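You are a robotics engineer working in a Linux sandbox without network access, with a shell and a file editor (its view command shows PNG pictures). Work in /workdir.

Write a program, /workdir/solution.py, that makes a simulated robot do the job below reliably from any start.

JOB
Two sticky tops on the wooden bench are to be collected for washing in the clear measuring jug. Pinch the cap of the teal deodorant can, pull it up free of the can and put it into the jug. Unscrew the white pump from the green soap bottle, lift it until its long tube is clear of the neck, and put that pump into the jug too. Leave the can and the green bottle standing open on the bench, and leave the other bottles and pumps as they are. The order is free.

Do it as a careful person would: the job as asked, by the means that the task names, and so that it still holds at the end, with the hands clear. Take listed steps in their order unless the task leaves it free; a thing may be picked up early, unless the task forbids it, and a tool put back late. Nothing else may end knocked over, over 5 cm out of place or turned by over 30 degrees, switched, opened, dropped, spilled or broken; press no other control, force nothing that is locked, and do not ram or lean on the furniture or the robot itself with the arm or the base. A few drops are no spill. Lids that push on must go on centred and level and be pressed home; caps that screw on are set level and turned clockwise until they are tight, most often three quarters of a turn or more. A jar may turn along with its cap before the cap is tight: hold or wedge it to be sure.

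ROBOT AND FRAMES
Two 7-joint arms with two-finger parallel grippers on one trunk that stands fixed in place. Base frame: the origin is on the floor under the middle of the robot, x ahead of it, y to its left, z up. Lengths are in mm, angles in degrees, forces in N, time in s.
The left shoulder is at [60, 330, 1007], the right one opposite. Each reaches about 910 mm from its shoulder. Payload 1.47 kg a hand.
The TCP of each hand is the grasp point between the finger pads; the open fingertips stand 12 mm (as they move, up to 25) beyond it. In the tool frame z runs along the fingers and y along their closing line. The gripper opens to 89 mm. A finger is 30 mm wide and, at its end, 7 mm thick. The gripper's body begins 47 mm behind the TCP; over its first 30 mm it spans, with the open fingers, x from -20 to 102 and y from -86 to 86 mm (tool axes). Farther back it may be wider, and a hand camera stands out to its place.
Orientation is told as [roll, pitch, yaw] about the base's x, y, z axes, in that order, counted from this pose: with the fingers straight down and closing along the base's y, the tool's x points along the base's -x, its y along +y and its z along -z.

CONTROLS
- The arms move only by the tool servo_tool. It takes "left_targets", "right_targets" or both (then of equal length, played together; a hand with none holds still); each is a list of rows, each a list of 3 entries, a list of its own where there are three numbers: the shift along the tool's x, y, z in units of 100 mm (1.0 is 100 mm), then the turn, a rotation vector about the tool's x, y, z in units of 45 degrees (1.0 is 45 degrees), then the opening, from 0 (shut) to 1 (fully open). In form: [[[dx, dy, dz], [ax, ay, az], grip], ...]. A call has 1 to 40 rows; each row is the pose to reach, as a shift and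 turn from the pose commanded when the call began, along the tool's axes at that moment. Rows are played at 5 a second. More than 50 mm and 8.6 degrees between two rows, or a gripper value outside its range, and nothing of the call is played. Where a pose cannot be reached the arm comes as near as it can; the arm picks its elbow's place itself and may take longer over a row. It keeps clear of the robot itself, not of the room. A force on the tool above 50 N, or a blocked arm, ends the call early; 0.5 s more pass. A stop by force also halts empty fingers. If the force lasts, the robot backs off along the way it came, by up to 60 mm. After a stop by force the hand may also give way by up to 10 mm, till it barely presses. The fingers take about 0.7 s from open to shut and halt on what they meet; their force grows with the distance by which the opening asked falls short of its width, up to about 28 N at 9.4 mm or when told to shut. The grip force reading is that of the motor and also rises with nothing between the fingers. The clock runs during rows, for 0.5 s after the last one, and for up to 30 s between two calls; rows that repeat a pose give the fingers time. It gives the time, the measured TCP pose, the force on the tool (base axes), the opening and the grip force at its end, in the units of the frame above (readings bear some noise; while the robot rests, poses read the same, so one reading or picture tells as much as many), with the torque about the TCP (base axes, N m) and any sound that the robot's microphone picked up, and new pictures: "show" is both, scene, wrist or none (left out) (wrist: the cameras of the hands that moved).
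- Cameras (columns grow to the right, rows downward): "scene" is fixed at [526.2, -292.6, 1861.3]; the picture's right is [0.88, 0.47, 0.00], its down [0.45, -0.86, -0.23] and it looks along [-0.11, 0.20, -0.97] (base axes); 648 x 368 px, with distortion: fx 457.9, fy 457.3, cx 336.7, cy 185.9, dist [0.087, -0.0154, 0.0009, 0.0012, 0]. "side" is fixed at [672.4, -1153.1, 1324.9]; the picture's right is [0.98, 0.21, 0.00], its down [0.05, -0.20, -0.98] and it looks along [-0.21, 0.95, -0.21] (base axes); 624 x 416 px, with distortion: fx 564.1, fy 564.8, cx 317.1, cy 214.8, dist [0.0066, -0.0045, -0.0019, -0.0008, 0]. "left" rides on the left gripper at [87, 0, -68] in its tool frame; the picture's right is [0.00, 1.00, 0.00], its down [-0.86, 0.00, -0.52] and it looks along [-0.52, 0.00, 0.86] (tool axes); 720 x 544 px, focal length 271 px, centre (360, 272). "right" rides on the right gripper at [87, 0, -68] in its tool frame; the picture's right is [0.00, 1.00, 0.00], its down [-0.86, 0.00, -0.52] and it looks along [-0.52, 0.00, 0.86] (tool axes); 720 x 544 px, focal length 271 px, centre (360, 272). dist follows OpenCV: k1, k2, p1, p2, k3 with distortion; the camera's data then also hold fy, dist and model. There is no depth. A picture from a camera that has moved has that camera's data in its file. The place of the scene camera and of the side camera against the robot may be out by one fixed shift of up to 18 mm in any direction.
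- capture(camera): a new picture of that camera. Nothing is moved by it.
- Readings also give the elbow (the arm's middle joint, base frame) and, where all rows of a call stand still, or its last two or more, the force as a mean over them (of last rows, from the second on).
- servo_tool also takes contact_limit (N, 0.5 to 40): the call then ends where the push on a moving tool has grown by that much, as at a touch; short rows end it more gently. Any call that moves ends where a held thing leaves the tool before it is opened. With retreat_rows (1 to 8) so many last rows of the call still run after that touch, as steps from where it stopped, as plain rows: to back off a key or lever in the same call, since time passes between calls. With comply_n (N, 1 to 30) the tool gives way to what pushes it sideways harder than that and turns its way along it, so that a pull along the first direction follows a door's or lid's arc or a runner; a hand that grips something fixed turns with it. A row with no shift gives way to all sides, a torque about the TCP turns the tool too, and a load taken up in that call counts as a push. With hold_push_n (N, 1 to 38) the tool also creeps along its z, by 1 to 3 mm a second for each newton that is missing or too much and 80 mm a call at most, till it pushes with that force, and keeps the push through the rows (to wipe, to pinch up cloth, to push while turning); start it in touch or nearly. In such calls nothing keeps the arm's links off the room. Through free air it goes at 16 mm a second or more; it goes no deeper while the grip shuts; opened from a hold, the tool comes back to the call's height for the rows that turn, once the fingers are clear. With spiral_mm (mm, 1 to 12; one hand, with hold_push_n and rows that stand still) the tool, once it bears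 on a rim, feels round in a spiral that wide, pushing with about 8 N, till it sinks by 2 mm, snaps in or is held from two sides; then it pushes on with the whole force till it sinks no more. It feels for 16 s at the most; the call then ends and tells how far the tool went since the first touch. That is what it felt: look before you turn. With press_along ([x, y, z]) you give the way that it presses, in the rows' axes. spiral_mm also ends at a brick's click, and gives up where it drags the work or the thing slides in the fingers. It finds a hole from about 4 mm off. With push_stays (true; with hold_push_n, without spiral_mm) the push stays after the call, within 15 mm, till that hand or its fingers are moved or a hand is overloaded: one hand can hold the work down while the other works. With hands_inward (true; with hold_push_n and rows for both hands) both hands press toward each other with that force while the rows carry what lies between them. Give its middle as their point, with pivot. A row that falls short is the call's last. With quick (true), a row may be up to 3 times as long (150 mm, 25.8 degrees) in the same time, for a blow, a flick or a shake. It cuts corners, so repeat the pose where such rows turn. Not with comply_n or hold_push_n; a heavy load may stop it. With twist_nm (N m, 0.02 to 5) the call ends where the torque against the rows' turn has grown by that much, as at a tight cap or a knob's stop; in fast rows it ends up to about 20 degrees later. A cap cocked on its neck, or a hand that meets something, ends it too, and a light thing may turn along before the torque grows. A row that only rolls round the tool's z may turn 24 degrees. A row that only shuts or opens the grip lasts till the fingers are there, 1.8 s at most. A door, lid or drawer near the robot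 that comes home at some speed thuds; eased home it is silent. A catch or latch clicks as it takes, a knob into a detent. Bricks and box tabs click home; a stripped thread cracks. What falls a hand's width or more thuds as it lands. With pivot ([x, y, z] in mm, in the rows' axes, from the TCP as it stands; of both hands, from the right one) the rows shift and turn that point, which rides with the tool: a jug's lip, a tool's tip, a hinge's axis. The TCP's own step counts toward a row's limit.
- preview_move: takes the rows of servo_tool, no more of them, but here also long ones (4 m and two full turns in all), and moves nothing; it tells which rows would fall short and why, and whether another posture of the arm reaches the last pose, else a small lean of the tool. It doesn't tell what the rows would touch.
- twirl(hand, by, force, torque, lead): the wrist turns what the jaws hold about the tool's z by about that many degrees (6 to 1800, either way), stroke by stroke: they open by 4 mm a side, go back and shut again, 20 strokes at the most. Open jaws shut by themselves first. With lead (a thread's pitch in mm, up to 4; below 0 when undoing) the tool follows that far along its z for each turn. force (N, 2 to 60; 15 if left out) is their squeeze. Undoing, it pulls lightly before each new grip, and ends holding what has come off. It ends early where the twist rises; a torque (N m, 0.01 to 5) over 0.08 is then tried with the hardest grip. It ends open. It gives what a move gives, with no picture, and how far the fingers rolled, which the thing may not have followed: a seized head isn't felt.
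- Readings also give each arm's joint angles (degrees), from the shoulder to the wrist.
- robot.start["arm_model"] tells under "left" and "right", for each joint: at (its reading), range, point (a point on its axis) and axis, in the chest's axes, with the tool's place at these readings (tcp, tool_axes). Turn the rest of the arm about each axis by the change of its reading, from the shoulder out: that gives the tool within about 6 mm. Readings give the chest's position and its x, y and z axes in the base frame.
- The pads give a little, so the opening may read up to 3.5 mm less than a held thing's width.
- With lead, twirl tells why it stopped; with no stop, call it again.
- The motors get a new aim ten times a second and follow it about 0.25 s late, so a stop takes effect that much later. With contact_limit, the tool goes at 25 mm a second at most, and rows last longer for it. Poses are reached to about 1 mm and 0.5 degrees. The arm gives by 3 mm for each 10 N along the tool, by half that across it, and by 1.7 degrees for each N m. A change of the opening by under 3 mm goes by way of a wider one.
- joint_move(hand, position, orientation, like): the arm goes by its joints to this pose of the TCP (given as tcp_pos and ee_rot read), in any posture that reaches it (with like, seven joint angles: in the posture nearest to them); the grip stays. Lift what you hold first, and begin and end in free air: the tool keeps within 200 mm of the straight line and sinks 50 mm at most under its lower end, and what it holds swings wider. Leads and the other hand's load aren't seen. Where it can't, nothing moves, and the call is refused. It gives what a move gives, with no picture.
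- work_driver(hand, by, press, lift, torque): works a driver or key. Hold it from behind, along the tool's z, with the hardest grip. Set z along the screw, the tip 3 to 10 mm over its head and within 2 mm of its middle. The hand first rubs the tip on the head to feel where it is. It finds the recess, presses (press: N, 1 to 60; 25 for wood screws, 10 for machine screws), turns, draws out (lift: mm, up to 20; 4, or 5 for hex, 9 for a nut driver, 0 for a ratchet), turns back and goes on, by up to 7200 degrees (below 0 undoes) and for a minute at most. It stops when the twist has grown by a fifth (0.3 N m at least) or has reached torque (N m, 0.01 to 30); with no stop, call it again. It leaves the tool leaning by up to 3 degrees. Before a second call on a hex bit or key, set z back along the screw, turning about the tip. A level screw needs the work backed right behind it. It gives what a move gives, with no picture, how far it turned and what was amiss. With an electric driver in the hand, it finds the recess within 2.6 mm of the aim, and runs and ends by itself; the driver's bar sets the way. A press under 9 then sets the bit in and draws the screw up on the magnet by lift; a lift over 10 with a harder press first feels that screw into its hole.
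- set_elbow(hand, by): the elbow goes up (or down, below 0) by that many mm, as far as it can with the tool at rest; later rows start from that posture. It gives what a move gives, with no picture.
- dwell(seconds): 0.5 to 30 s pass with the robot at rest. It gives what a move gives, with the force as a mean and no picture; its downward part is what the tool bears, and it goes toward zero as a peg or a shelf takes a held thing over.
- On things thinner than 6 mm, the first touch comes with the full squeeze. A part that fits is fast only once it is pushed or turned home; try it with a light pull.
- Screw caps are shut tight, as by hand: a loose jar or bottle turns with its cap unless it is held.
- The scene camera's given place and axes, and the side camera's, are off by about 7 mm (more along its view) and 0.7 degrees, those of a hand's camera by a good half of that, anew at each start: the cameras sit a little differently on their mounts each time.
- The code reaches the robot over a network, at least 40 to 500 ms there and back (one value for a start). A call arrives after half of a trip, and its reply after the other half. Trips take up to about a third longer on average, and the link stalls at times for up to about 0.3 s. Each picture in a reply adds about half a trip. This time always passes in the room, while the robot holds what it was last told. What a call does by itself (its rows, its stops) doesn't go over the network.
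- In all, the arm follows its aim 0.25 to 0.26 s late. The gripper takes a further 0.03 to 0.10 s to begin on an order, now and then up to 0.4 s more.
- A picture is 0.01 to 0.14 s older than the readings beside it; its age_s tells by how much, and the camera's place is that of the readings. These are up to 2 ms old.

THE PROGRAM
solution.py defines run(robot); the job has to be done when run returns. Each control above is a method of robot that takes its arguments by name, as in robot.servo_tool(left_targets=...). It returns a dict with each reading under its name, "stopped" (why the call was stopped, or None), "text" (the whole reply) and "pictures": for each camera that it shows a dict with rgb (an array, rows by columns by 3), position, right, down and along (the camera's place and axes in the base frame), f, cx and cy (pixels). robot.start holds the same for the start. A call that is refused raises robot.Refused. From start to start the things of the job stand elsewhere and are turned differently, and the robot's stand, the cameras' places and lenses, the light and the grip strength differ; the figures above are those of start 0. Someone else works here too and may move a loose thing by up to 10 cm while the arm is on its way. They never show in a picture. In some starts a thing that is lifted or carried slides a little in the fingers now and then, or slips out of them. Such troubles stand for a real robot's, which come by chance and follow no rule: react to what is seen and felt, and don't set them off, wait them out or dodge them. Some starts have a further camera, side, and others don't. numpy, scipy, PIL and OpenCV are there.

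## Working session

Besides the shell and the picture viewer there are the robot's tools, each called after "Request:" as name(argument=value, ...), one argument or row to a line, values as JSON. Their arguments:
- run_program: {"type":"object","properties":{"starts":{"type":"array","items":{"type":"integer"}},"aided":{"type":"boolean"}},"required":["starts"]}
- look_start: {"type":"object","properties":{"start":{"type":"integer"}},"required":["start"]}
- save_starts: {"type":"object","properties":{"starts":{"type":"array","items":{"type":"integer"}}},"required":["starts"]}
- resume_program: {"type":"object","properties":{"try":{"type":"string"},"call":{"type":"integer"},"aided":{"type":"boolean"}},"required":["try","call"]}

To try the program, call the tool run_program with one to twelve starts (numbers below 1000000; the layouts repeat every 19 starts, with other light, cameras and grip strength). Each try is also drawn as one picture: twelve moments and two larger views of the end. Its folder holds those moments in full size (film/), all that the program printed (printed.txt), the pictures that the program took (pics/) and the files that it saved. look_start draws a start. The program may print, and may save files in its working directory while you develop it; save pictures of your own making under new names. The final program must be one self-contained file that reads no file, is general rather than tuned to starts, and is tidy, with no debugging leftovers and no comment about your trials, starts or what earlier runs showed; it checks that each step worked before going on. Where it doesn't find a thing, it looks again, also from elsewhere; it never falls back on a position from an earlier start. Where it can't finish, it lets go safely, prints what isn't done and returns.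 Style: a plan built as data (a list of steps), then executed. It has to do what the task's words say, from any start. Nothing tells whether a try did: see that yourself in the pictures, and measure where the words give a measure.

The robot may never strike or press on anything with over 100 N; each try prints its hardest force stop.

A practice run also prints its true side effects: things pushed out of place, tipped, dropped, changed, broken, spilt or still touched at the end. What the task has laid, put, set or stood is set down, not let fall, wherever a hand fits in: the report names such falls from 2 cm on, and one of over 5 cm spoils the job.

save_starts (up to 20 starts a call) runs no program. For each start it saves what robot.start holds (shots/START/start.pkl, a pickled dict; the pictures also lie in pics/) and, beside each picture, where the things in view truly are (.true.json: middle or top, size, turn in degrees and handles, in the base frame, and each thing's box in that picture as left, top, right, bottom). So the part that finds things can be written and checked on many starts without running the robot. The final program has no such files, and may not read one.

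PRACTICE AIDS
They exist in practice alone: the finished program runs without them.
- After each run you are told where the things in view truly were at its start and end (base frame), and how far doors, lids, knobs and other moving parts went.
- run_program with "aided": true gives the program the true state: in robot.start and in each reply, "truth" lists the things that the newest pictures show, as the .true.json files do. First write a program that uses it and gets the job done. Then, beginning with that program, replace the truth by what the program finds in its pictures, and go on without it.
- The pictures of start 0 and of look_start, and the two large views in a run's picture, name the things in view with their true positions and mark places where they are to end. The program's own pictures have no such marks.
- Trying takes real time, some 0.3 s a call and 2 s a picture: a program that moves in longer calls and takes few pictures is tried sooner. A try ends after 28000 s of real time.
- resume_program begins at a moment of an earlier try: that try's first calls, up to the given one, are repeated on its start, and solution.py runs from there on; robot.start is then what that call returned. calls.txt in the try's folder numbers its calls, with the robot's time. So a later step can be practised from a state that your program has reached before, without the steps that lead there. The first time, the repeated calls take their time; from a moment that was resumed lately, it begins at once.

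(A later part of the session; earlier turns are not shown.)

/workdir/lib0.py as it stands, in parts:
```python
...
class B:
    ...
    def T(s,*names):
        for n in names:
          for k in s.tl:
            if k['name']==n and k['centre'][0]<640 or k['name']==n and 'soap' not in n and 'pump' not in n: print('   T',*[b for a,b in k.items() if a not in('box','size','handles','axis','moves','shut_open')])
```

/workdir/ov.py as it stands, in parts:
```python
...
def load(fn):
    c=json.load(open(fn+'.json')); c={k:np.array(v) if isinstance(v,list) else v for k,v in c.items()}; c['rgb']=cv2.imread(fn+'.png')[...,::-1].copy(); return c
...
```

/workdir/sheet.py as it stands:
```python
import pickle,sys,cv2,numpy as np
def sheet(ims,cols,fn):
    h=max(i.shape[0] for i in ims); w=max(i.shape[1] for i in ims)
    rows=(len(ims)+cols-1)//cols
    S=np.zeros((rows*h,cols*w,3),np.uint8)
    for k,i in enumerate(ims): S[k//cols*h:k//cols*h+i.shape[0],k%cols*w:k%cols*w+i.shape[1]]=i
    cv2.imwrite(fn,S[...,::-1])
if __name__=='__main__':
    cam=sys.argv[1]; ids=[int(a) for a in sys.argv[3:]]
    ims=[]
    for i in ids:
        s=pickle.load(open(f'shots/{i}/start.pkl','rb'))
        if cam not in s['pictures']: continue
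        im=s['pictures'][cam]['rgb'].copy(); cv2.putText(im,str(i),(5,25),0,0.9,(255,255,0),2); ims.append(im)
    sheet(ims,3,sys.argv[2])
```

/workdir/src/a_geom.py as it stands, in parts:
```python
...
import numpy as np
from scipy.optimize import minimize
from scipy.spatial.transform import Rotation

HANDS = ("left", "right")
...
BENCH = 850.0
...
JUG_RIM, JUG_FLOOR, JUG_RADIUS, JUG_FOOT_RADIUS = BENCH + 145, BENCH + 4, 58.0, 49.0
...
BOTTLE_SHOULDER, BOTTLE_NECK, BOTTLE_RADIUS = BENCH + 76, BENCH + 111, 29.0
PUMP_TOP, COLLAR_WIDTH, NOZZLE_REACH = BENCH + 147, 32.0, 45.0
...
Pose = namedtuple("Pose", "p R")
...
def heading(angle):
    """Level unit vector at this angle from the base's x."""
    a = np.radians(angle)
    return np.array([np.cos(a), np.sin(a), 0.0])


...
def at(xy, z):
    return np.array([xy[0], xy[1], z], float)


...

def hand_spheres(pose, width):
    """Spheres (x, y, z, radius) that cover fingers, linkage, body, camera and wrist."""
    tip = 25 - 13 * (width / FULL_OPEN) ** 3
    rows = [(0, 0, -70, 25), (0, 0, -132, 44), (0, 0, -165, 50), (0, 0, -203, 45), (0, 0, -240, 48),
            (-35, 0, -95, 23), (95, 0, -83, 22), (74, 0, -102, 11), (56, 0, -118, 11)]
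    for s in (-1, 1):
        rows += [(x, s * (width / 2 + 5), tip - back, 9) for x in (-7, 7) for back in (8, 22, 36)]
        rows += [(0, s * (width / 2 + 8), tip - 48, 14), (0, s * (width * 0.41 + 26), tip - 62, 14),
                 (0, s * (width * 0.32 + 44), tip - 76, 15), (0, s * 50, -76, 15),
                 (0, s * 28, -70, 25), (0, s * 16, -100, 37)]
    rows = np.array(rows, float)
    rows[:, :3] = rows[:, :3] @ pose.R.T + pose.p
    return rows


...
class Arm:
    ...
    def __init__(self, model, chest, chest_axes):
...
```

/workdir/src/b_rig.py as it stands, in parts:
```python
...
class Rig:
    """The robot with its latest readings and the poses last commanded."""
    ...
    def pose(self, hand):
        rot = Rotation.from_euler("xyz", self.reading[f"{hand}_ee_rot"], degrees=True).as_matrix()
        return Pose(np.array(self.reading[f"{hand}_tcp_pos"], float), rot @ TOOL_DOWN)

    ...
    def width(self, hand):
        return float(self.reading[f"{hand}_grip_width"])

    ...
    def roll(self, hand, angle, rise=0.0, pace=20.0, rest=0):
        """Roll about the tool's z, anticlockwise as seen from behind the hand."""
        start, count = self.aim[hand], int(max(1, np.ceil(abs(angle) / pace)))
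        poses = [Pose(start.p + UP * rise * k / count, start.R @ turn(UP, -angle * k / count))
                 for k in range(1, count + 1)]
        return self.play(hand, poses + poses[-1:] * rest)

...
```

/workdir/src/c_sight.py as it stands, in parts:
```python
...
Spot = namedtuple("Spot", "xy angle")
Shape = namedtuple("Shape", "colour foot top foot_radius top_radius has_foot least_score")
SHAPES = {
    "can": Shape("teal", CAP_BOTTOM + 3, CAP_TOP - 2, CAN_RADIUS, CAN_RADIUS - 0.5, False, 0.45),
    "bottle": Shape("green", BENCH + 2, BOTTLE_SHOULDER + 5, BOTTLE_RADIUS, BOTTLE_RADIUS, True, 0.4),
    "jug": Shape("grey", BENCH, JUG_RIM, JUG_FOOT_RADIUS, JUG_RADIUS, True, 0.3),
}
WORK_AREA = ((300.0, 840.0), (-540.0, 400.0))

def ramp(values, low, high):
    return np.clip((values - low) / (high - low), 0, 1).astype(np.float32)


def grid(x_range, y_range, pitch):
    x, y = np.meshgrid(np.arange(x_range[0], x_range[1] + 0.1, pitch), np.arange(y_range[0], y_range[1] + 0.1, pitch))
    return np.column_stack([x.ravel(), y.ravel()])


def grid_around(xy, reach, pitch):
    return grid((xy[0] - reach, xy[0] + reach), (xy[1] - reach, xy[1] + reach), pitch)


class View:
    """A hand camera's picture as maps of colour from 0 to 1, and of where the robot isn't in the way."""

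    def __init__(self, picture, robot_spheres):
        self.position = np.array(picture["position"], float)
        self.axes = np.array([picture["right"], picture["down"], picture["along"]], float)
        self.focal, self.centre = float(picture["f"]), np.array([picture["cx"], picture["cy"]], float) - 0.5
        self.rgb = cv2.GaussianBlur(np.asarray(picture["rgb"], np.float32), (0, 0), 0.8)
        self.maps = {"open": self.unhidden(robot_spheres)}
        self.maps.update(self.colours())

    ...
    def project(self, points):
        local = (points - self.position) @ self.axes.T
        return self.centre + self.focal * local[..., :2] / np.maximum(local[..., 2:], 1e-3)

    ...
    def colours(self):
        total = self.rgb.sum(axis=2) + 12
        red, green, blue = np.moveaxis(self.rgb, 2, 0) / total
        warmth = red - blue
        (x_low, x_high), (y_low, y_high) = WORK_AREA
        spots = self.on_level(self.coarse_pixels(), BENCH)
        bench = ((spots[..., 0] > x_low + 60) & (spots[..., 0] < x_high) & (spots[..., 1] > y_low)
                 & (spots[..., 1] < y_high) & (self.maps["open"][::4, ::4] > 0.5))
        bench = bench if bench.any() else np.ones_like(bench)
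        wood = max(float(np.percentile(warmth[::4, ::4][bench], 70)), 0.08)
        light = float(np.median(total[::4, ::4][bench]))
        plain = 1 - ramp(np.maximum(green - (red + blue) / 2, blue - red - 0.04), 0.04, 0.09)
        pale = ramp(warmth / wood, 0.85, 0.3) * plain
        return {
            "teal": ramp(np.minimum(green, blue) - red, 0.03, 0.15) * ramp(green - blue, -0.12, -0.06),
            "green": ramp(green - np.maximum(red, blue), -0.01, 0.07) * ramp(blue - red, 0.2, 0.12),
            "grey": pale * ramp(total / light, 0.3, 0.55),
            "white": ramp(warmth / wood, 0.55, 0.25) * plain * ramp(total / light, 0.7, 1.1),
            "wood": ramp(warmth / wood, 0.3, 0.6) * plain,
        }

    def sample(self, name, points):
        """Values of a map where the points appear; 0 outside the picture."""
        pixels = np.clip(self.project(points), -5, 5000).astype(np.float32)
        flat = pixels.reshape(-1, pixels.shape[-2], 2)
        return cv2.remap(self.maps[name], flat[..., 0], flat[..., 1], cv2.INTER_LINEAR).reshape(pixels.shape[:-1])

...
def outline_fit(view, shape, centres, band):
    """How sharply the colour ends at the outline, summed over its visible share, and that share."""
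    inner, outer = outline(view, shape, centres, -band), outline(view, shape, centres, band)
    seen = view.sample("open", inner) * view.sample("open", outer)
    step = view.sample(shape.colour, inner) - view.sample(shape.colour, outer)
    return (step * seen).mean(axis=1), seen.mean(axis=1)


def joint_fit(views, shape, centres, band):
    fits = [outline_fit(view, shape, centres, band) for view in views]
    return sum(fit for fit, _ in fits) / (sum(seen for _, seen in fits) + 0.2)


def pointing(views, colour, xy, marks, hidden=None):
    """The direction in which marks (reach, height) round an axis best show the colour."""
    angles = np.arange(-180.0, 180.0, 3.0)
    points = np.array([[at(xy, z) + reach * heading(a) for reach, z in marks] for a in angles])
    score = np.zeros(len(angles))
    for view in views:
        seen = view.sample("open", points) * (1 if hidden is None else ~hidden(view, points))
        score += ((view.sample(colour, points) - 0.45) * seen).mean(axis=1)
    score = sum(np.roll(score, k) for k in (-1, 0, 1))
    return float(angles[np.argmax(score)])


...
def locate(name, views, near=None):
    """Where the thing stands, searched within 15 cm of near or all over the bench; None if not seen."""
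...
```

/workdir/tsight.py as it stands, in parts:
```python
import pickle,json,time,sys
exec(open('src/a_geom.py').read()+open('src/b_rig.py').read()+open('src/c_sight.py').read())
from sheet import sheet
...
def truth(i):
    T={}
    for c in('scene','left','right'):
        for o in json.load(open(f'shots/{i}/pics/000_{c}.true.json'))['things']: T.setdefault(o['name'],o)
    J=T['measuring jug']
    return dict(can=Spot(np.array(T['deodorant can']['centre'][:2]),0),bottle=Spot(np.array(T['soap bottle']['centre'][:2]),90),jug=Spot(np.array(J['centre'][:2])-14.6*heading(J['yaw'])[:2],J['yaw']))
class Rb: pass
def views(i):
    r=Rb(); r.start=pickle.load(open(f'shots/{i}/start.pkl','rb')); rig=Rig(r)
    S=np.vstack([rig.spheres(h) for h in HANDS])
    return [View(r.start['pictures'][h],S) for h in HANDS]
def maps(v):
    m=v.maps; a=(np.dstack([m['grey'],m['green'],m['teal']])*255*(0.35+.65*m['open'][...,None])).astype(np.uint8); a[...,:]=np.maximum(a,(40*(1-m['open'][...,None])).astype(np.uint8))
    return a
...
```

```bash
cd /workdir && cat > /tmp/a.py <<'E'
import pickle,cv2,numpy as np,sys
sys.path.insert(0,'/workdir')
from sheet import sheet
ims=[]
for i,h in((0,'left'),(1,'left'),(4,'right'),(7,'right')):
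    s=pickle.load(open(f'shots/{i}/start.pkl','rb')); p=s['pictures'][h]; im=p['rgb']
    c=im[270:544,150:570]; ims.append(cv2.resize((255*(c/255.)**.6).astype(np.uint8),None,fx=1.6,fy=1.6,interpolation=cv2.INTER_CUBIC))
    print(p['f'],p['cx'],p['cy'],s[h+'_grip_width'],list(p.keys()))
sheet(ims,2,'v/a.png')
E
python3 /tmp/a.py
```

```text
270.9 360.0 272.0 88.7 ['position', 'right', 'down', 'along', 'f', 'cx', 'cy', 'age_s', 'rgb']
270.9 360.0 272.0 89.0 ['position', 'right', 'down', 'along', 'f', 'cx', 'cy', 'age_s', 'rgb']
270.9 360.0 272.0 88.7 ['position', 'right', 'down', 'along', 'f', 'cx', 'cy', 'age_s', 'rgb']
270.9 360.0 272.0 89.0 ['position', 'right', 'down', 'along', 'f', 'cx', 'cy', 'age_s', 'rgb']
```

View /workdir/v/a.png

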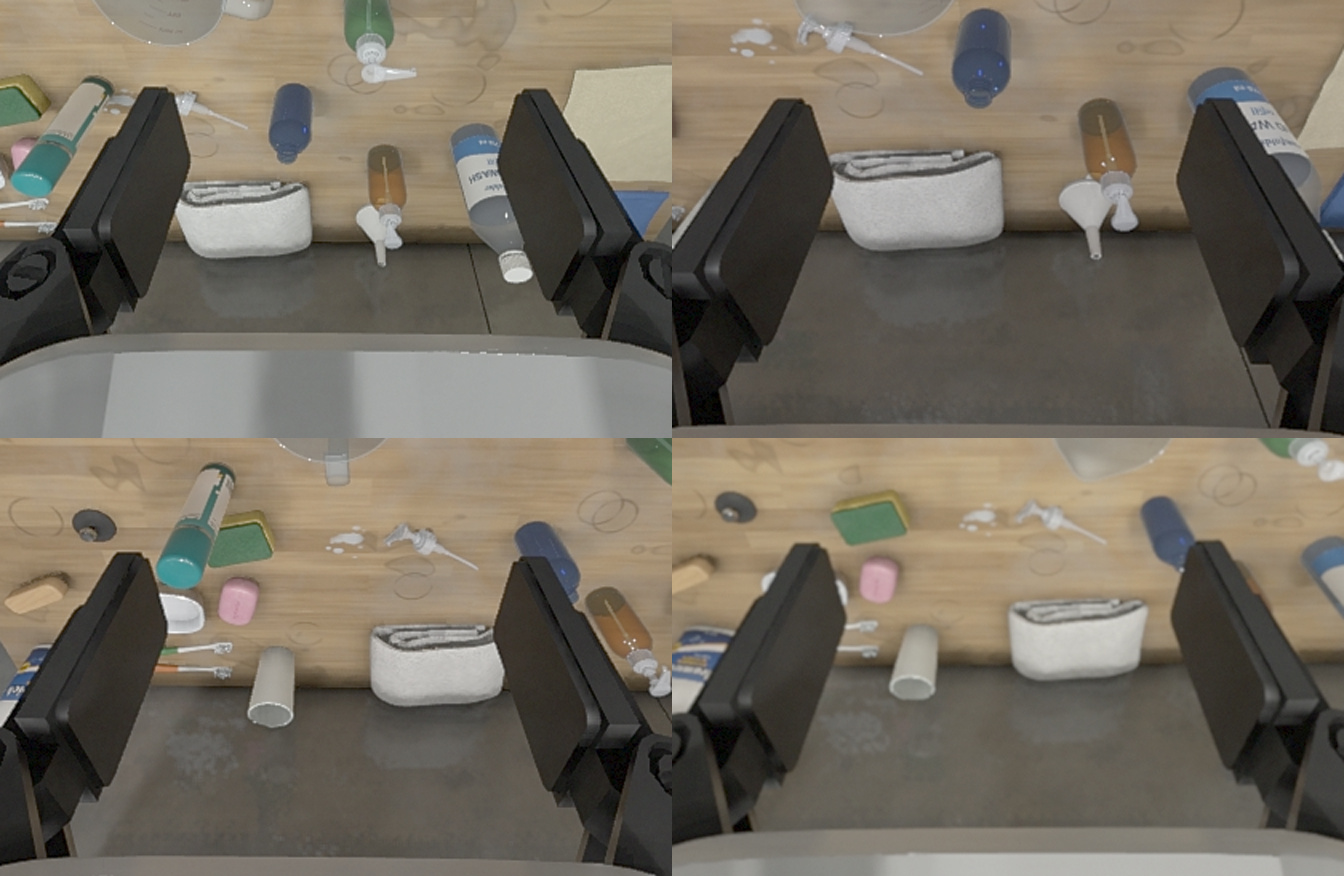

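```bash
cd /workdir && cat > /tmp/cal.py <<'E'
import sys; sys.path.insert(0,'/workdir'); import os; os.chdir('/workdir')
from tsight import *
def finger_edges(width):
    """Points just inside and just outside the outline of the open fingers, in tool axes."""
    inner,outer=[],[]
    for s in (-1,1):
        y=width/2
        for a,b,out,n in (((-12,y,11.5),(12,y,11.5),(0,-1,0.6),10),((14.5,y+1,11.5),(14.5,y+5,11.5),(0.3,0,1),6),
                        ((14.5,y+6.5,9),(14.5,y+6.5,-6),(0,1,0),6),((-14.5,y,7),(-14.5,y,-18),(-1,-1,0),8)):
            line=np.linspace(a,b,n)*[1,s,1]; o=np.array(out)*[1,s,1]/np.linalg.norm(out)
            inner.append(line-o); outer.append(line+o)
    return np.vstack(inner),np.vstack(outer)
def mount(view,pose,width):
    inner,outer=finger_edges(width)
    view.maps['light']=np.log(view.rgb.sum(axis=2)+30).astype(np.float32)
    best=np.zeros(3)
    for reach,pitch,band in ((16,1.5,2.0),(2,0.25,0.7)):
        r=np.arange(-reach,reach+.01,pitch); S=best+np.stack(np.meshgrid(r,r,r),-1).reshape(-1,3)
        mid,half=(inner+outer)/2,(outer-inner)/2*band
        f=lambda P: view.sample('light',(P[None]-S[:,None])@pose.R.T+pose.p)
        sc=np.clip(f(mid+half)-f(mid-half),-0.5,0.5).mean(1)
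        best=S[np.argmax(sc)]
    return best,sc.max()
if __name__=='__main__':
  A=[];E0=[];E1=[]
  for i in range(19):
    r=Rb(); r.start=pickle.load(open(f'shots/{i}/start.pkl','rb')); rig=Rig(r); V=views(i); T=truth(i)
    for h,v in zip(HANDS,V):
        t=time.time(); d,sc=mount(v,rig.pose(h),rig.width(h)); t=time.time()-t; A.append(d)
        e=[]
        for k in (0,1):
            if k: v.position=v.position+rig.pose(h).R@d
            e.append([(lambda s:np.full(2,np.nan) if s is None else s.xy-T[n].xy)(locate(n,[v],T[n].xy)) for n in SHAPES])
        E0.append(e[0]);E1.append(e[1])
        print(i,h,d,'%.2f %.2f'%(sc,t),np.ravel(e[0]),np.ravel(e[1]))
  print(np.mean(A,0),np.std(A,0))
  for E in (E0,E1):
    E=np.array(E); E[np.abs(E)>25]=np.nan; print(np.nanmean(E,0).ravel(),np.nanstd(E,0).ravel())
E
python3 /tmp/cal.py
```

```text
0 left [ 2.8 -2.2 -3. ] 0.45 0.30 [-16.4  21.3  -0.1   4.3  -3.6   7.8] [-15.6  15.6  -0.8   2.1  -5.1   4.3]
0 right [ 0.8  2.  -2.2] 0.48 0.25 [-9.2  0.7  0.6 -0.1 -2.2 -2.9] [-5.6  2.1 -0.7  2.1 -2.2 -0.8]
1 left [-3.2  1.   6.5] 0.46 0.30 [ nan  nan  2.2  4.3 -2.8  1.4] [ nan  nan  5.   5.  -0.1  2.9]
1 right [-4.  -1.   6.2] 0.48 0.25 [-2.1  2.8  4.2 10.6  0.   5.7] [-2.   4.9  3.5  4.2  0.7  2.1]
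2 left [-1.  -1.2  0.5] 0.47 0.22 [-1.4  4.2  2.7  3.5 -2.1  2.9] [-0.7  4.2  3.5  2.1 -1.4  2.2]
2 right [5.  1.5 0.5] 0.47 0.21 [ 3.  -0.7  5.7 -0.8  3.6 -2.1] [-2.   0.7  0.7  0.7 -1.4 -0.7]
3 left [ 0.8 -2.8  9. ] 0.46 0.29 [15.8 -7.3  8.7  4.3  4.3  3.5] [-1.3  4.9  5.   1.4 -0.8  2.8]
3 right [-6.5  2.   9. ] 0.48 0.31 [15.7 -5.   4.9  5.6  0.8  0. ] [ 7.8 -0.   5.   1.4  3.5 -0.7]
4 left [-0.8 -3.5 -1.5] 0.49 0.65 [-0.6  9.9  2.8  5.7  0.6  8.6] [2.9 3.5 4.2 2.8 2.  4.3]
4 right [5.2 2.  5.2] 0.45 0.30 [ 7.9 -5.7 17.1  5.6  7.9 -0. ] [-3.5 -1.4  8.5  2.8  1.4  2.1]
5 left [-5.  -1.8  8. ] 0.47 0.27 [-10.    1.5   2.8   6.4  -4.3   1.4] [-11.4  12.9   5.6   3.5  -3.6   4.3]
5 right [ 0.2 -2.5  0.2] 0.48 0.32 [-2.8  4.3 -0.8 -0.8 -0.8  2.1] [-3.4  2.1 -0.8 -3.  -1.5 -0.7]
6 left [-2.2 -1.8  9. ] 0.47 0.43 [-0.7  0.7 11.4  4.3  2.2  2.1] [-7.1  5.7  7.7  2.1  0.7  2.1]
6 right [ 8.5 -1.2 -3. ] 0.47 0.38 [  5.8  -2.1   2.2 -10.7  10.   -5.1] [  0.1  -3.6  -4.1 -10.6   2.8  -5.8]
7 left [-4.2 -2.5  5. ] 0.49 0.33 [-1.5  5.1  6.3  2.9 -1.4  2.1] [1.3 9.4 8.5 1.4 1.4 2.1]
7 right [ 1.5 -0.5  2.8] 0.46 0.24 [ 2.3 -0.7  6.4  2.9  2.9  0. ] [-0.6 -0.7  3.5  0.7  0.7 -0.8]
8 left [ 2.   1.2 -3. ] 0.48 0.28 [ nan  nan  9.3 -1.4  2.9 -1.5] [ nan  nan  9.2  0.7  3.6 -2.9]
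8 right [-5.2 -0.8  1. ] 0.49 0.25 [-10.    3.6  -8.6   2.8  -8.5   2.8] [-6.5  3.6 -3.6  1.4 -3.5  2.1]
9 left [-3.8  0.5 -1.5] 0.48 0.40 [-6.3  3.5  0.6  1.4 -2.9  0.7] [-0.6  2.8  5.6  2.8  1.4  0.7]
9 right [ 1.  -1.2  2. ] 0.48 0.29 [ 1.5  1.4  1.4  0.7  2.8 -0.7] [-1.3 -0.  -0.8 -1.5  0.6 -1.4]
10 left [-0.2  1.2  0.2] 0.48 0.26 [ 0.7 -0.   7.8 -1.4 -0.8 -0.7] [ 0.7  1.4  7.8 -0.  -0.1 -0. ]
10 right [-0.5 -3.2  0. ] 0.47 0.25 [-2.8  2.9  0.7  2.1 -2.2  1.4] [-2.8 -0.   1.4 -0.8 -1.5 -1.5]
11 left [-2.2  0.5  5.2] 0.49 0.26 [ 2.9 -0.8  4.2  2.1 -1.4  1.4] [-0.6  8.4  3.5  2.1 -1.4  3.6]
11 right [ 3.5  1.2 -3. ] 0.47 0.24 [-2.1 -0.7  4.3 -3.6  2.9 -2.8] [-1.4 -0.7  2.8 -0.1  0.1 -1.4]
12 left [-0.2 -3.   3. ] 0.46 0.25 [ 6.5 -3.   9.2  3.5  2.8  1.5] [ 4.3 -2.9  7.1 -0.7  2.1 -1.4]
12 right [ 5.2  0.8 -5.8] 0.46 0.25 [ 0.8  6.4  1.4 -2.8 -0.  -0.8] [ 0.8  4.2 -2.9  2.8 -2.1  2.8]
13 left [ 3.8 -3.2  2.5] 0.45 0.26 [2.1 7.3 7.3 4.4 5.  7.1] [-2.2  6.6  2.3  0.1 -0.7  2.9]
13 right [ 0.2 -1.2 -8. ] 0.47 0.24 [ -5.    7.8  -5.8 -12.2  -5.7  -7.1] [ 0.1  0.6 -0.8 -5.2 -0.7 -3.5]
14 left [ 2. -6. -3.] 0.48 0.29 [-7.7 16.3  6.3  7.8 -0.   9.3] [-6.3  6.3  4.9  2.1 -1.4  2.1]
14 right [-4.  2.  9.] 0.46 0.33 [ 3.  -3.6  4.2  2.8 -1.4 -1.5] [-3.5 -0.7  2.1 -1.5 -0.  -1.5]
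15 left [-3.2 -2.2  3. ] 0.47 0.24 [4.9 3.7 0.1 4.3 7.1 1.4] [4.9 7.3 2.2 1.4 7.8 0.1]
15 right [-6.8 -1.   7.5] 0.48 0.22 [-7.1  1.4  1.4 10.6 -7.1  2.9] [-8.4  5.6  3.5  2.8 -1.4  0.7]
16 left [-3.5  2.5  1.8] 0.47 0.28 [-3.5 -3.  -0.  -2.9 -5.7 -2.1] [-1.5  2.2  4.3 -0.  -2.8  1.4]
16 right [-5.   1.   2.5] 0.48 0.24 [-6.3 -0.8 -5.8 -0.1 -7.1 -1.4] [-3.5  0.7 -2.2 -0.8 -2.8 -1.4]
17 left [ 3.8  1.  -4.5] 0.47 0.25 [ 2.1  5.8  3.5 -0.7 -0.1  1.5] [ 5.1 -1.5  2.7  0.7 -0.8  1.5]
17 right [-0.2 -1.  -2.8] 0.47 0.25 [-10.7   4.3   1.4  -0.7  -0.7  -1.5] [-8.3  2.1  3.5  0.7 -1.4 -2.8]
18 left [ 2.2 -0.2  3. ] 0.48 0.28 [ 5.  -3.6  3.6 -0.7  1.4 -3.5] [ 0.8 -0.8 -0.6 -1.4 -2.2 -1.3]
18 right [-5.5  0.2  6.2] 0.48 0.26 [-0.  -0.7 -0.1  4.2 -2.2  0.7] [ 0.1  1.4  1.4  0.6 -0.1  0.7]
[-0.5 -0.6  1.8] [3.7 1.9 4.5]
[-0.7  2.1  3.2  1.8 -0.2  0.9] [6.7 5.6 4.7 4.6 4.1 3.5]
[-2.   3.   2.8  0.7 -0.3  0.5] [4.6 4.1 3.4 2.7 2.3 2.3]
```

```bash
cd /workdir && python3 - <<'E'
import pickle,json,numpy as np
s=pickle.load(open('shots/0/start.pkl','rb')); print(s['arm_model']['left']['range'], list(s.keys()))
from tplan import truth
for i in range(19):
    can,bo,jug=truth(i); print(i,can.xy,bo.xy,jug.xy,round(jug.angle),'dL jug %.0f can %.0f'%(np.hypot(*(jug.xy-[60,330])),np.hypot(*(can.xy-[60,330]))))
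for o in json.load(open('shots/0/pics/000_scene.true.json'))['things']: print({k:v for k,v in o.items() if k!='box'})
E
python3 tplan.py | cut -c1-150; cat runs/005*/printed.txt | tail -8 | cut -c1-400; ls runs/005*
```

```text
[[-175.0, 175.0], [-116.0, 118.0], [-175.0, 175.0], [-3.0, 181.0], [-175.0, 175.0], [-95.0, 178.0], [-175.0, 175.0]] ['stopped', 'text', 'time_s', 'left_tcp_pos', 'left_ee_rot', 'left_contact_force', 'left_moment', 'left_grip_width', 'left_gripper_force', 'left_joint angles', 'left_elbow', 'right_tcp_pos', 'right_ee_rot', 'right_contact_force', 'right_moment', 'right_grip_width', 'right_gripper_force', 'right_joint angles', 'right_elbow', 'chest position', 'chest axes', 'pictures', 'arm_model']
0 [ 655. -259.] [500. 130.] [407. -66.] 72 dL jug 527 can 837
1 [ 415. -387.] [550. 130.] [568. -31.] 131 dL jug 623 can 800
2 [ 355. -203.] [500. 230.] [459. -53.] -98 dL jug 553 can 609
3 [ 696. -231.] [500. 180.] [496.  19.] 64 dL jug 535 can 848
4 [ 575. -356.] [500. 180.] [ 396. -207.] 5 dL jug 634 can 858
5 [ 528. -364.] [500. 230.] [ 513. -134.] 22 dL jug 649 can 837
6 [ 510. -109.] [550. 180.] [444.  36.] 93 dL jug 483 can 629
7 [ 390. -227.] [500. 130.] [444. -92.] 160 dL jug 570 can 647
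8 [ 721. -203.] [500. 180.] [ 547. -158.] 93 dL jug 689 can 849
9 [ 522. -141.] [500. 180.] [ 388. -151.] 93 dL jug 582 can 660
10 [ 484. -159.] [500. 180.] [489.  24.] 7 dL jug 526 can 647
11 [ 605. -179.] [500. 230.] [470.  59.] -155 dL jug 492 can 746
12 [ 479. -315.] [500. 230.] [494.  71.] -120 dL jug 506 can 769
13 [ 420. -392.] [500. 180.] [471.  18.] -65 dL jug 516 can 807
14 [ 582. -186.] [500. 180.] [422. -21.] 121 dL jug 504 can 734
15 [ 550. -366.] [500. 180.] [412. -52.] 171 dL jug 520 can 851
16 [ 479. -197.] [500. 230.] [384.  37.] 8 dL jug 437 can 673
17 [ 612. -409.] [550. 130.] [524. -24.] 153 dL jug 583 can 922
18 [ 454. -263.] [500. 130.] [ 486. -155.] 3 dL jug 646 can 712
{'name': 'deodorant can', 'centre': [655.0, -259.0, 927.0], 'size': [48.0, 48.0, 154.0], 'yaw': 15.0, 'tilt': 0, 'foot_top_z': [850.0, 1004.0]}
{'name': 'lid', 'centre': [655.0, -259.0, 994.0], 'size': [48.0, 48.0, 43.0], 'yaw': 15.0, 'tilt': 0, 'foot_top_z': [973.0, 1016.0]}
{'name': 'measuring jug', 'centre': [412.0, -52.0, 922.0], 'size': [173.0, 120.0, 145.0], 'yaw': 72.0, 'tilt': 0, 'foot_top_z': [850.0, 995.0], 'handles': [[437.0, 25.0, 930.0]]}
{'name': 'soap bottle', 'centre': [500.0, 130.0, 906.0], 'size': [58.0, 58.0, 112.0], 'yaw': 90.0, 'tilt': 0, 'foot_top_z': [850.0, 961.0]}
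{'name': 'soap pump', 'centre': [500.0, 130.0, 915.0], 'size': [32.0, 32.0, 116.0], 'yaw': 90.0, 'tilt': 0, 'foot_top_z': [857.0, 973.0]}
{'name': 'soap pump head', 'centre': [500.0, 137.0, 990.0], 'handles': [[500.0, 130.0, 997.0]], 'moves': 'slides', 'axis': [0.0, 0.0, -1.0], 'now': -0.0, 'shut_open': [0.0, 12.0]}
0 can az 90 z 939 room 40 q [ -23.   39.   -2.   68.   80.  112. -110.] top x -45 dip 42 [45. 35. -0. 69.  0. 28.  0.] 1.0s
   bot az -10 z 910 room 7 q [ 70.  15.   5. 103. -90.  84. 117.] top x -90 dip 90 [ 18.   3.   6.  87.  -0.  90. -65.] 0.2s
1 can az 70 z 939 room 39 q [ -52.   -2.   -6.  122.   64.  120. -128.] top x -64 dip 55 [64. 37. -0. 56.  0. 52.  0.] 0.8s
   bot az -10 z 910 room 7 q [ 64.  18.   5.  99. -93.  79. 116.] top x -90 dip 90 [ 15.  13.   9.  74.  -2.  93. -67.] 0.2s
2 can az 70 z 939 room 28 q [ -37.  -42.   -7.  157.   72.  106. -117.] top x -61 dip 90 [ 61.  37.  -0.  39.   0. 104.   0.] 1.6s
   bot az -10 z 910 room 7 q [ 74.  34.   5.  75. -90.  87. 109.] top x -90 dip 90 [  7.  -4.   6.  95.   0.  89. -78.] 0.2s
3 can az 90 z 939 room 38 q [ -20.   46.   -1.   56.   82.  109. -105.] top x -41 dip 42 [41. 38. -0. 64.  0. 30.  0.] 1.1s
   bot az -10 z 910 room 7 q [ 72.  24.   5.  90. -90.  86. 114.] top x -90 dip 90 [ 13.  -1.   6.  92.   0.  90. -71.] 0.2s
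4 can az 100 z 939 room 41 q [ -35.   47.    2.   54.   73.  132. -109.] top x -53 dip 42 [53. 41. -0. 59.  0. 32.  0.] 0.9s
   bot az -10 z 910 room 7 q [ 72.  24.   5.  90. -90.  86. 114.] top x -90 dip 90 [ 13.  -1.   6.  92.   0.  90. -71.] 0.2s
5 can az 90 z 939 room 40 q [ -38.   27.   -3.   85.   69.  126. -120.] top x -56 dip 42 [56. 35. -0. 69.  0. 28.  0.] 0.9s
   bot az -10 z 910 room 7 q [ 74.  34.   5.  75. -90.  87. 109.] top x -90 dip 90 [  7.  -4.   6.  95.   0.  89. -78.] 0.3s
6 can az 100 z 939 room 43 q [  -7.   11.   -5.  107.   77.  108. -121.] top x -44 dip 70 [44. 10.  0. 86.  0. 63.  0.] 0.9s
   bot None 0.4s
7 can az 70 z 939 room 35 q [ -36.  -32.   -7.  150.   73.  105. -120.] top x -59 dip 70 [59. 15. -0. 81.  0. 65.  0.] 0.5s
   bot az -10 z 910 room 7 q [ 70.  15.   5. 103. -90.  84. 117.] top x -90 dip 90 [ 18.   3.   6.  87.  -0.  90. -65.] 0.2s
8 can az 90 z 939 room 36 q [ -17.   52.   -1.   48.   84.  106. -101.] top x -39 dip 42 [39. 38. -0. 63.  0. 30.  0.] 1.0s
   bot az -10 z 910 room 7 q [ 72.  24.   5.  90. -90.  86. 114.] top x -90 dip 90 [ 13.  -1.   6.  92.   0.  90. -71.] 0.2s
9 can az 100 z 939 room 19 q [ -11.   15.   -5.  102.   75.  111. -121.] top x -46 dip 70 [46. 17. -0. 77.  0. 66.  0.] 0.5s
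   bot az -10 z 910 room 7 q [ 72.  24.   5.  90. -90.  86. 114.] top x -90 dip 90 [ 13.  -1.   6.  92.   0.  90. -71.] 0.2s
10 can az 90 z 939 room 41 q [ -14.   -1.   -6.  121.   76.  105. -123.] top x -49 dip 70 [49. 15. -0. 81.  0. 65.  0.] 0.5s
   bot az -10 z 910 room 7 q [ 72.  24.   5.  90. -90.  86. 114.] top x -90 dip 90 [ 13.  -1.   6.  92.   0.  90. -71.] 0.2s
11 can az 100 z 939 room 41 q [ -15.   33.   -3.   76.   78.  115. -113.] top x -43 dip 55 [43. 22. -0. 79.  0. 44.  0.] 0.7s
   bot az -10 z 910 room 7 q [ 74.  34.   5.  75. -90.  87. 109.] top x -90 dip 90 [  7.  -4.   6.  95.   0.  89. -78.] 0.2s
12 can az 100 z 939 room 43 q [ -32.   22.   -4.   91.   65.  130. -125.] top x -57 dip 55 [57. 28. -0. 70.  0. 47.  0.] 0.8s
   bot az -10 z 910 room 7 q [ 74.  34.   5.  75. -90.  87. 109.] top x -90 dip 90 [  7.  -4.   6.  95.   0.  89. -78.] 0.2s
13 can az 70 z 939 room 38 q [ -52.   -1.   -6.  121.   65.  120. -128.] top x -63 dip 55 [63. 40. -0. 52.  0. 54.  0.] 1.0s
   bot az -10 z 910 room 7 q [ 72.  24.   5.  90. -90.  86. 114.] top x -90 dip 90 [ 13.  -1.   6.  92.   0.  90. -71.] 0.2s
14 can az 100 z 939 room 43 q [ -16.   29.   -3.   82.   76.  116. -116.] top x -45 dip 70 [45. 41. -0. 39.  0. 79.  0.] 0.6s
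   bot az -10 z 910 room 7 q [ 72.  24.   5.  90. -90.  86. 114.] top x -90 dip 90 [ 13.  -1.   6.  92.   0.  90. -71.] 0.2s
15 can az 100 z 939 room 42 q [ -36.   43.    0.   61.   71.  133. -113.] top x -55 dip 42 [55. 39. -0. 62.  0. 31.  0.] 0.8s
   bot az -10 z 910 room 7 q [ 72.  24.   5.  90. -90.  86. 114.] top x -90 dip 90 [ 13.  -1.   6.  92.   0.  90. -71.] 0.2s
16 can az 100 z 939 room 44 q [ -19.   11.   -5.  107.   70.  118. -124.] top x -52 dip 70 [52. 21. -0. 72.  0. 67.  0.] 0.6s
   bot az -10 z 910 room 7 q [ 74.  34.   5.  75. -90.  87. 109.] top x -90 dip 90 [  7.  -4.   6.  95.   0.  89. -78.] 0.2s
17 can None 0.8s
   bot az -10 z 910 room 7 q [ 64.  18.   5.  99. -93.  79. 116.] top x -90 dip 90 [ 15.  13.   9.  74.  -2.  93. -67.] 0.2s
18 can az 70 z 939 room 24 q [ -33.  -16.   -6.  137.   75.  104. -123.] top x -76 dip 70 [ 50.  35.   6.  51.   4.  76. -22.] 0.6s
   bot az -10 z 910 room 7 q [ 70.  15.   5. 103. -90.  84. 117.] top x -90 dip 90 [ 18.   3.   6.  87.  -0.  90. -65.] 0.2s
rel l p 406.8,-66.0,965.2 r 0,0,135 F -0.6,-0.7,0.3 M -0.04,0.01,-0.03 w 55.6 0.0 q 33,11,18,104,-4,65,7 | 0,-0,0 0.00,-0.03,0.00 88.9 
   T lid [419.0, -70.0, 878.0] 48.0 90 [844.0, 912.0]
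   T deodorant can [655.0, -261.0, 927.0] 10.0 0 [850.0, 1004.0]
   T measuring jug [412.0, -52.0, 922.0] 73.0 0 [850.0, 995.0]
rel l p 406.4,-65.6,1085.7 r 0,0,135 F 1.0,0.2,0.3 M -0.01,0.06,-0.02 w 55.6 0.1 q 33,10,18,86,-3,84,6 | -0,-0,0 0.01,0.01,0.01 88.9 
   T lid [419.0, -70.0, 878.0] 48.0 90 [844.0, 912.0]
   T deodorant can [655.0, -261.0, 927.0] 10.0 0 [850.0, 1004.0]
   T measuring jug [412.0, -52.0, 922.0] 73.0 0 [850.0, 995.0]
calls.txt
film
film.png
pics
printed.txt
solution.py
```

```bash
cd /workdir && python3 - <<'E'
import re
p='src/a_geom.py'; s=open(p).read()
s=s.replace("from scipy.optimize import minimize\n","")
s=s.replace('''    rows = np.array(rows, float)
    rows[:, :3] = rows[:, :3] @ pose.R.T + pose.p
    return rows
''','''    return carried(rows, pose)
''')
s=s.replace('''def hand_spheres(pose, width):
    """Spheres (x, y, z, radius) that cover''','''def carried(spheres, pose):
    """Spheres (x, y, z, radius) given in the tool's axes, in the base frame."""
    spheres = np.array(spheres, float)
    spheres[:, :3] = spheres[:, :3] @ pose.R.T + pose.p
    return spheres


def in_tool(spheres, pose):
    return carried(spheres, Pose(-pose.R.T @ pose.p, pose.R.T))


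def hand_spheres(pose, width):
    """Spheres that cover''')
open(p,'w').write(s)

p='src/c_sight.py'; s=open(p).read()
s=s.replace('''    "jug": Shape("grey", BENCH, JUG_RIM, JUG_FOOT_RADIUS, JUG_RADIUS, True, 0.3),
''','''    "jug": Shape("grey", BENCH, JUG_RIM, JUG_FOOT_RADIUS, JUG_RADIUS, True, 0.3),
    "blue bottle": Shape("blue", BENCH + 2, BOTTLE_SHOULDER + 5, BOTTLE_RADIUS, BOTTLE_RADIUS, True, 0.4),
''')
s=s.replace('''    def __init__(self, picture, robot_spheres):
        self.position = np.array(picture["position"], float)
''','''    def __init__(self, picture, camera_shift, robot_spheres):
        self.position = np.array(picture["position"], float) + camera_shift
''')
s=s.replace('''            "grey": pale''','''            "blue": ramp(blue - np.maximum(red, green), 0.03, 0.12),
            "grey": pale''')
s=s.replace('''            "wood": ramp(warmth / wood, 0.3, 0.6) * plain,
''','''            "wood": ramp(warmth / wood, 0.3, 0.6) * plain,
            "light": np.log(total + 18),
''')
a=s.index('def pointing(')
s=s[:a]+'''def pointing(views, colour, xy, marks, body):
    """The direction in which marks (reach, height) round an axis best show the colour beside the body's points."""
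    angles = np.arange(-180.0, 180.0, 3.0)
    points = np.array([[at(xy, z) + reach * heading(a) for reach, z in marks] for a in angles])
    score = np.zeros(len(angles))
    for view in views:
        hull = cv2.convexHull(np.clip(view.project(body), -5000, 5000).astype(np.float32))
        beside = [cv2.pointPolygonTest(hull, (float(u), float(v)), False) < 0
                  for u, v in view.project(points).reshape(-1, 2)]
        seen = view.sample("open", points) * np.reshape(beside, points.shape[:-1])
        score += ((view.sample(colour, points) - 0.45) * seen).mean(axis=1)
    score = sum(np.roll(score, k) for k in (-1, 0, 1))
    return float(angles[np.argmax(score)])


def rings(xy, *sizes):
    """Points on level circles (radius, height) round an upright axis."""
    return np.array([at(xy, z) + radius * heading(a) for radius, z in sizes for a in range(0, 360, 15)])


def handle_direction(views, xy):
    marks = ([(reach, JUG_RIM - 13) for reach in (68, 76, 84, 92)] + [(96, JUG_RIM - d) for d in range(25, 115, 14)]
             + [(-63, JUG_RIM - 1), (-66, JUG_RIM - 1)])
    return pointing(views, "grey", xy, marks, rings(xy, (JUG_FOOT_RADIUS + 2, BENCH), (JUG_RADIUS + 2, JUG_RIM)))


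def nozzle_direction(views, xy):
    marks = [(reach, PUMP_TOP - 3) for reach in range(20, 42, 3)]
    return pointing(views, "white", xy, marks, rings(xy, (19, BOTTLE_NECK - 14), (19, BOTTLE_NECK + 5), (12, PUMP_TOP)))


def locate(name, views, last=None):
    """Where the thing stands, searched all over the bench or round its last place; None if it isn't seen."""
    shape = SHAPES[name]
    centres = grid(*WORK_AREA, 7.0) if last is None else grid_around(last.xy, 150.0, 5.0)
    score = joint_fit(views, shape, centres, 7.0)
    favour = 0.0 if last is None else 0.1 * (np.linalg.norm(centres - last.xy, axis=1) < 12)
    choice = np.argmax(score + favour)
    if score[choice] < shape.least_score:
        return None
    rough = centres[choice]

    def clearness(view):
        fit, seen = outline_fit(view, shape, grid_around(rough, 9.0, 3.0), 5.0)
        return max(fit.max(), 0) * seen.mean() / np.linalg.norm(at(rough, shape.top) - view.position)

    best = max(views, key=clearness)
    band = max(1.5, 1.3 * np.linalg.norm(at(rough, shape.top) - best.position) / best.focal)
    centres = grid_around(rough, 14.0, 0.7)
    xy = centres[np.argmax(sum(outline_fit(best, shape, centres, k * band)[0] for k in (1, 2.5)))]
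    direction = {"jug": handle_direction, "bottle": nozzle_direction}.get(name)
    return Spot(xy, direction(views, xy) if direction else 0.0)


def in_sight(name, views, spot):
    return max(outline_fit(view, SHAPES[name], spot.xy[None], 7.0)[1][0] for view in views) > 0.4


def camera_offset(view, pose, width):
    """How far a hand camera sits from its given place, in tool axes, from the outline of the open fingers."""
    y = width / 2
    edges = [((-12, y, 11.5), (12, y, 11.5), (0, -0.86, 0.5), 10), ((14.5, y + 1, 11.5), (14.5, y + 5, 11.5), (0.3, 0, 0.95), 6),
             ((14.5, y + 6.5, 9), (14.5, y + 6.5, -6), (0, 1, 0), 6), ((-14.5, y, 7), (-14.5, y, -18), (-0.7, -0.7, 0), 8)]
    points = np.vstack([np.linspace(a, b, count) * [1, s, 1] for s in (-1, 1) for a, b, _, count in edges])
    outward = np.vstack([np.tile(out, (count, 1)) * [1, s, 1] for s in (-1, 1) for _, _, out, count in edges])
    offset = np.zeros(3)
    for reach, pitch, band in ((16.0, 1.5, 2.0), (2.0, 0.25, 0.7)):
        steps = np.arange(-reach, reach + 0.01, pitch)
        offsets = offset + np.stack(np.meshgrid(steps, steps, steps), axis=-1).reshape(-1, 3)
        outside, inside = (view.sample("light", (points + s * band * outward - offsets[:, None]) @ pose.R.T + pose.p)
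                           for s in (1, -1))
        contrast = np.clip(outside - inside, -0.5, 0.5).mean(axis=1)
        offset = offsets[np.argmax(contrast)]
    return offset if contrast.max() > 0.25 else np.zeros(3)
'''
open(p,'w').write(s)

p='tsight.py'; s=open(p).read()
s=s.replace("    return [View(r.start['pictures'][h],S) for h in HANDS]","""    V=[]
    for h in HANDS:
        v=View(r.start['pictures'][h],0,S); v.position+=rig.pose(h).R@camera_offset(v,rig.pose(h),rig.width(h)); V.append(v)
    return V""")
s=s.replace("return dict(can=","return {'blue bottle':Spot(np.array(T['soap bottle']['centre'][:2])+[170,-100],0)}|dict(can=")
open(p,'w').write(s)
E
python3 tsight.py
```

```text
0 can [-7.1  2.5] 0 sc 0.81/0.15 | bottle [-0.5  2. ] 6 sc 0.71/0.35 | jug [-4.6  4. ] -3 sc 0.62/0.40 | blue bottle [-10.9  -3.7] 0 sc 0.46/0.27 4.0s
1 can [-1.6  5.2] 0 sc 0.83/0.18 | bottle [4.1 4.8] 3 sc 0.70/0.28 | jug [-0.2  3.4] 1 sc 0.67/0.37 | blue bottle [ 5.6 -3.7] 0 sc 0.45/0.25 3.7s
2 can [-1.8  0.4] 0 sc 0.89/0.15 | bottle [3.7 2.8] 3 sc 0.73/0.37 | jug [-1.5 -1. ] 2 sc 0.71/0.27 | blue bottle [ 1.7 -2.2] 0 sc 0.67/0.24 3.5s
3 can [ 7.9 -0.3] 0 sc 0.91/0.22 | bottle [4.4 1. ] 3 sc 0.71/0.37 | jug [-0.3  2.5] -1 sc 0.73/0.34 | blue bottle [-1.1 -1.9] 0 sc 0.52/0.24 3.9s
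4 can [2.2 3.6] 0 sc 0.88/0.19 | bottle [4.4 2.4] -6 sc 0.76/0.36 | jug [1.5 1.9] 1 sc 0.68/0.31 | blue bottle [8.7 5.1] 0 sc 0.70/0.32 3.8s
5 can [-3.3  1.8] 0 sc 0.80/0.15 | bottle [5.1 3.5] 9 sc 0.76/0.33 | jug [-4.2  4.7] -4 sc 0.71/0.31 | blue bottle [ 4.5 -6.4] 0 sc 0.53/0.20 3.5s
6 can [-0.  -3.3] 0 sc 0.76/0.10 | bottle [ -3.6 -10.2] -6 sc 0.58/0.41 | jug [ 2.5 -5.9] -3 sc 0.65/0.34 | blue bottle [  7.7 -10.3] 0 sc 0.50/0.24 3.7s
7 can [-0.4 -0.8] 0 sc 0.89/0.14 | bottle [3.7 0.6] 3 sc 0.67/0.33 | jug [ 1.2 -0.7] -1 sc 0.64/0.35 | blue bottle None sc 0.34/0.21 3.5s
8 can [-6.6  3.2] 0 sc 0.83/0.32 | bottle [-4.  1.] -9 sc 0.65/0.40 | jug [-3.2  1.9] 0 sc 0.64/0.32 | blue bottle [-3.9  9.3] 0 sc 0.47/0.24 3.6s
9 can [-1.5 -0. ] 0 sc 0.88/0.10 | bottle [-0.5 -1.8] 0 sc 0.71/0.38 | jug [ 1.1 -1.6] 0 sc 0.62/0.31 | blue bottle None sc 0.36/0.27 3.4s
10 can [-2.7 -0.2] 0 sc 0.90/0.14 | bottle [ 1.6 -1.1] 0 sc 0.70/0.39 | jug [-1.6 -2.1] -1 sc 0.70/0.34 | blue bottle [ 0.3 -8.2] 0 sc 0.44/0.27 3.4s
11 can [-1.9  0.2] 0 sc 0.87/0.09 | bottle [3.7 2.1] 3 sc 0.74/0.29 | jug [-1.5  3.5] 2 sc 0.69/0.24 | blue bottle [3.1 9.7] 0 sc 0.46/0.23 3.5s
12 can [0.9 3.9] 0 sc 0.85/0.15 | bottle [-2.6  2.8] -3 sc 0.61/0.40 | jug [ 1.7 -1.6] 0 sc 0.64/0.25 | blue bottle None sc 0.25/0.21 3.6s
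13 can [-0.3  1.1] 0 sc 0.89/0.21 | bottle [2.3 0.3] 3 sc 0.51/0.36 | jug [-0.7 -3.8] 2 sc 0.61/0.23 | blue bottle [7.3 2.3] 0 sc 0.62/0.32 3.4s
14 can [-2.7 -0.5] 0 sc 0.85/0.08 | bottle [5.1 1.7] 6 sc 0.73/0.30 | jug [ 0.3 -0.8] -1 sc 0.61/0.37 | blue bottle None sc 0.27/0.19 3.7s
15 can [5.5 7.3] 0 sc 0.81/0.23 | bottle [2.3 1.7] 0 sc 0.73/0.32 | jug [-1.1  0.9] -3 sc 0.58/0.31 | blue bottle [ 5.2 -2.6] 0 sc 0.59/0.25 3.6s
16 can [-4.   0.7] 0 sc 0.90/0.15 | bottle [ 4.4 -0. ] 9 sc 0.68/0.38 | jug [-3.  -1.6] 1 sc 0.61/0.29 | blue bottle [ 3.1 -4.3] 0 sc 0.61/0.21 3.4s
17 can [ 5.1 -1.5] 0 sc 0.83/0.30 | bottle [2.7 0.6] 0 sc 0.74/0.39 | jug [-0.7  0.9] 3 sc 0.69/0.36 | blue bottle [ 7.  -1.6] 0 sc 0.50/0.29 3.5s
18 can [-0.   0.9] 0 sc 0.91/0.20 | bottle [-0.5 -1.5] -3 sc 0.71/0.36 | jug [-0.2  0.5] 3 sc 0.72/0.33 | blue bottle [ 3.1 -3. ] 0 sc 0.67/0.28 3.6s
```

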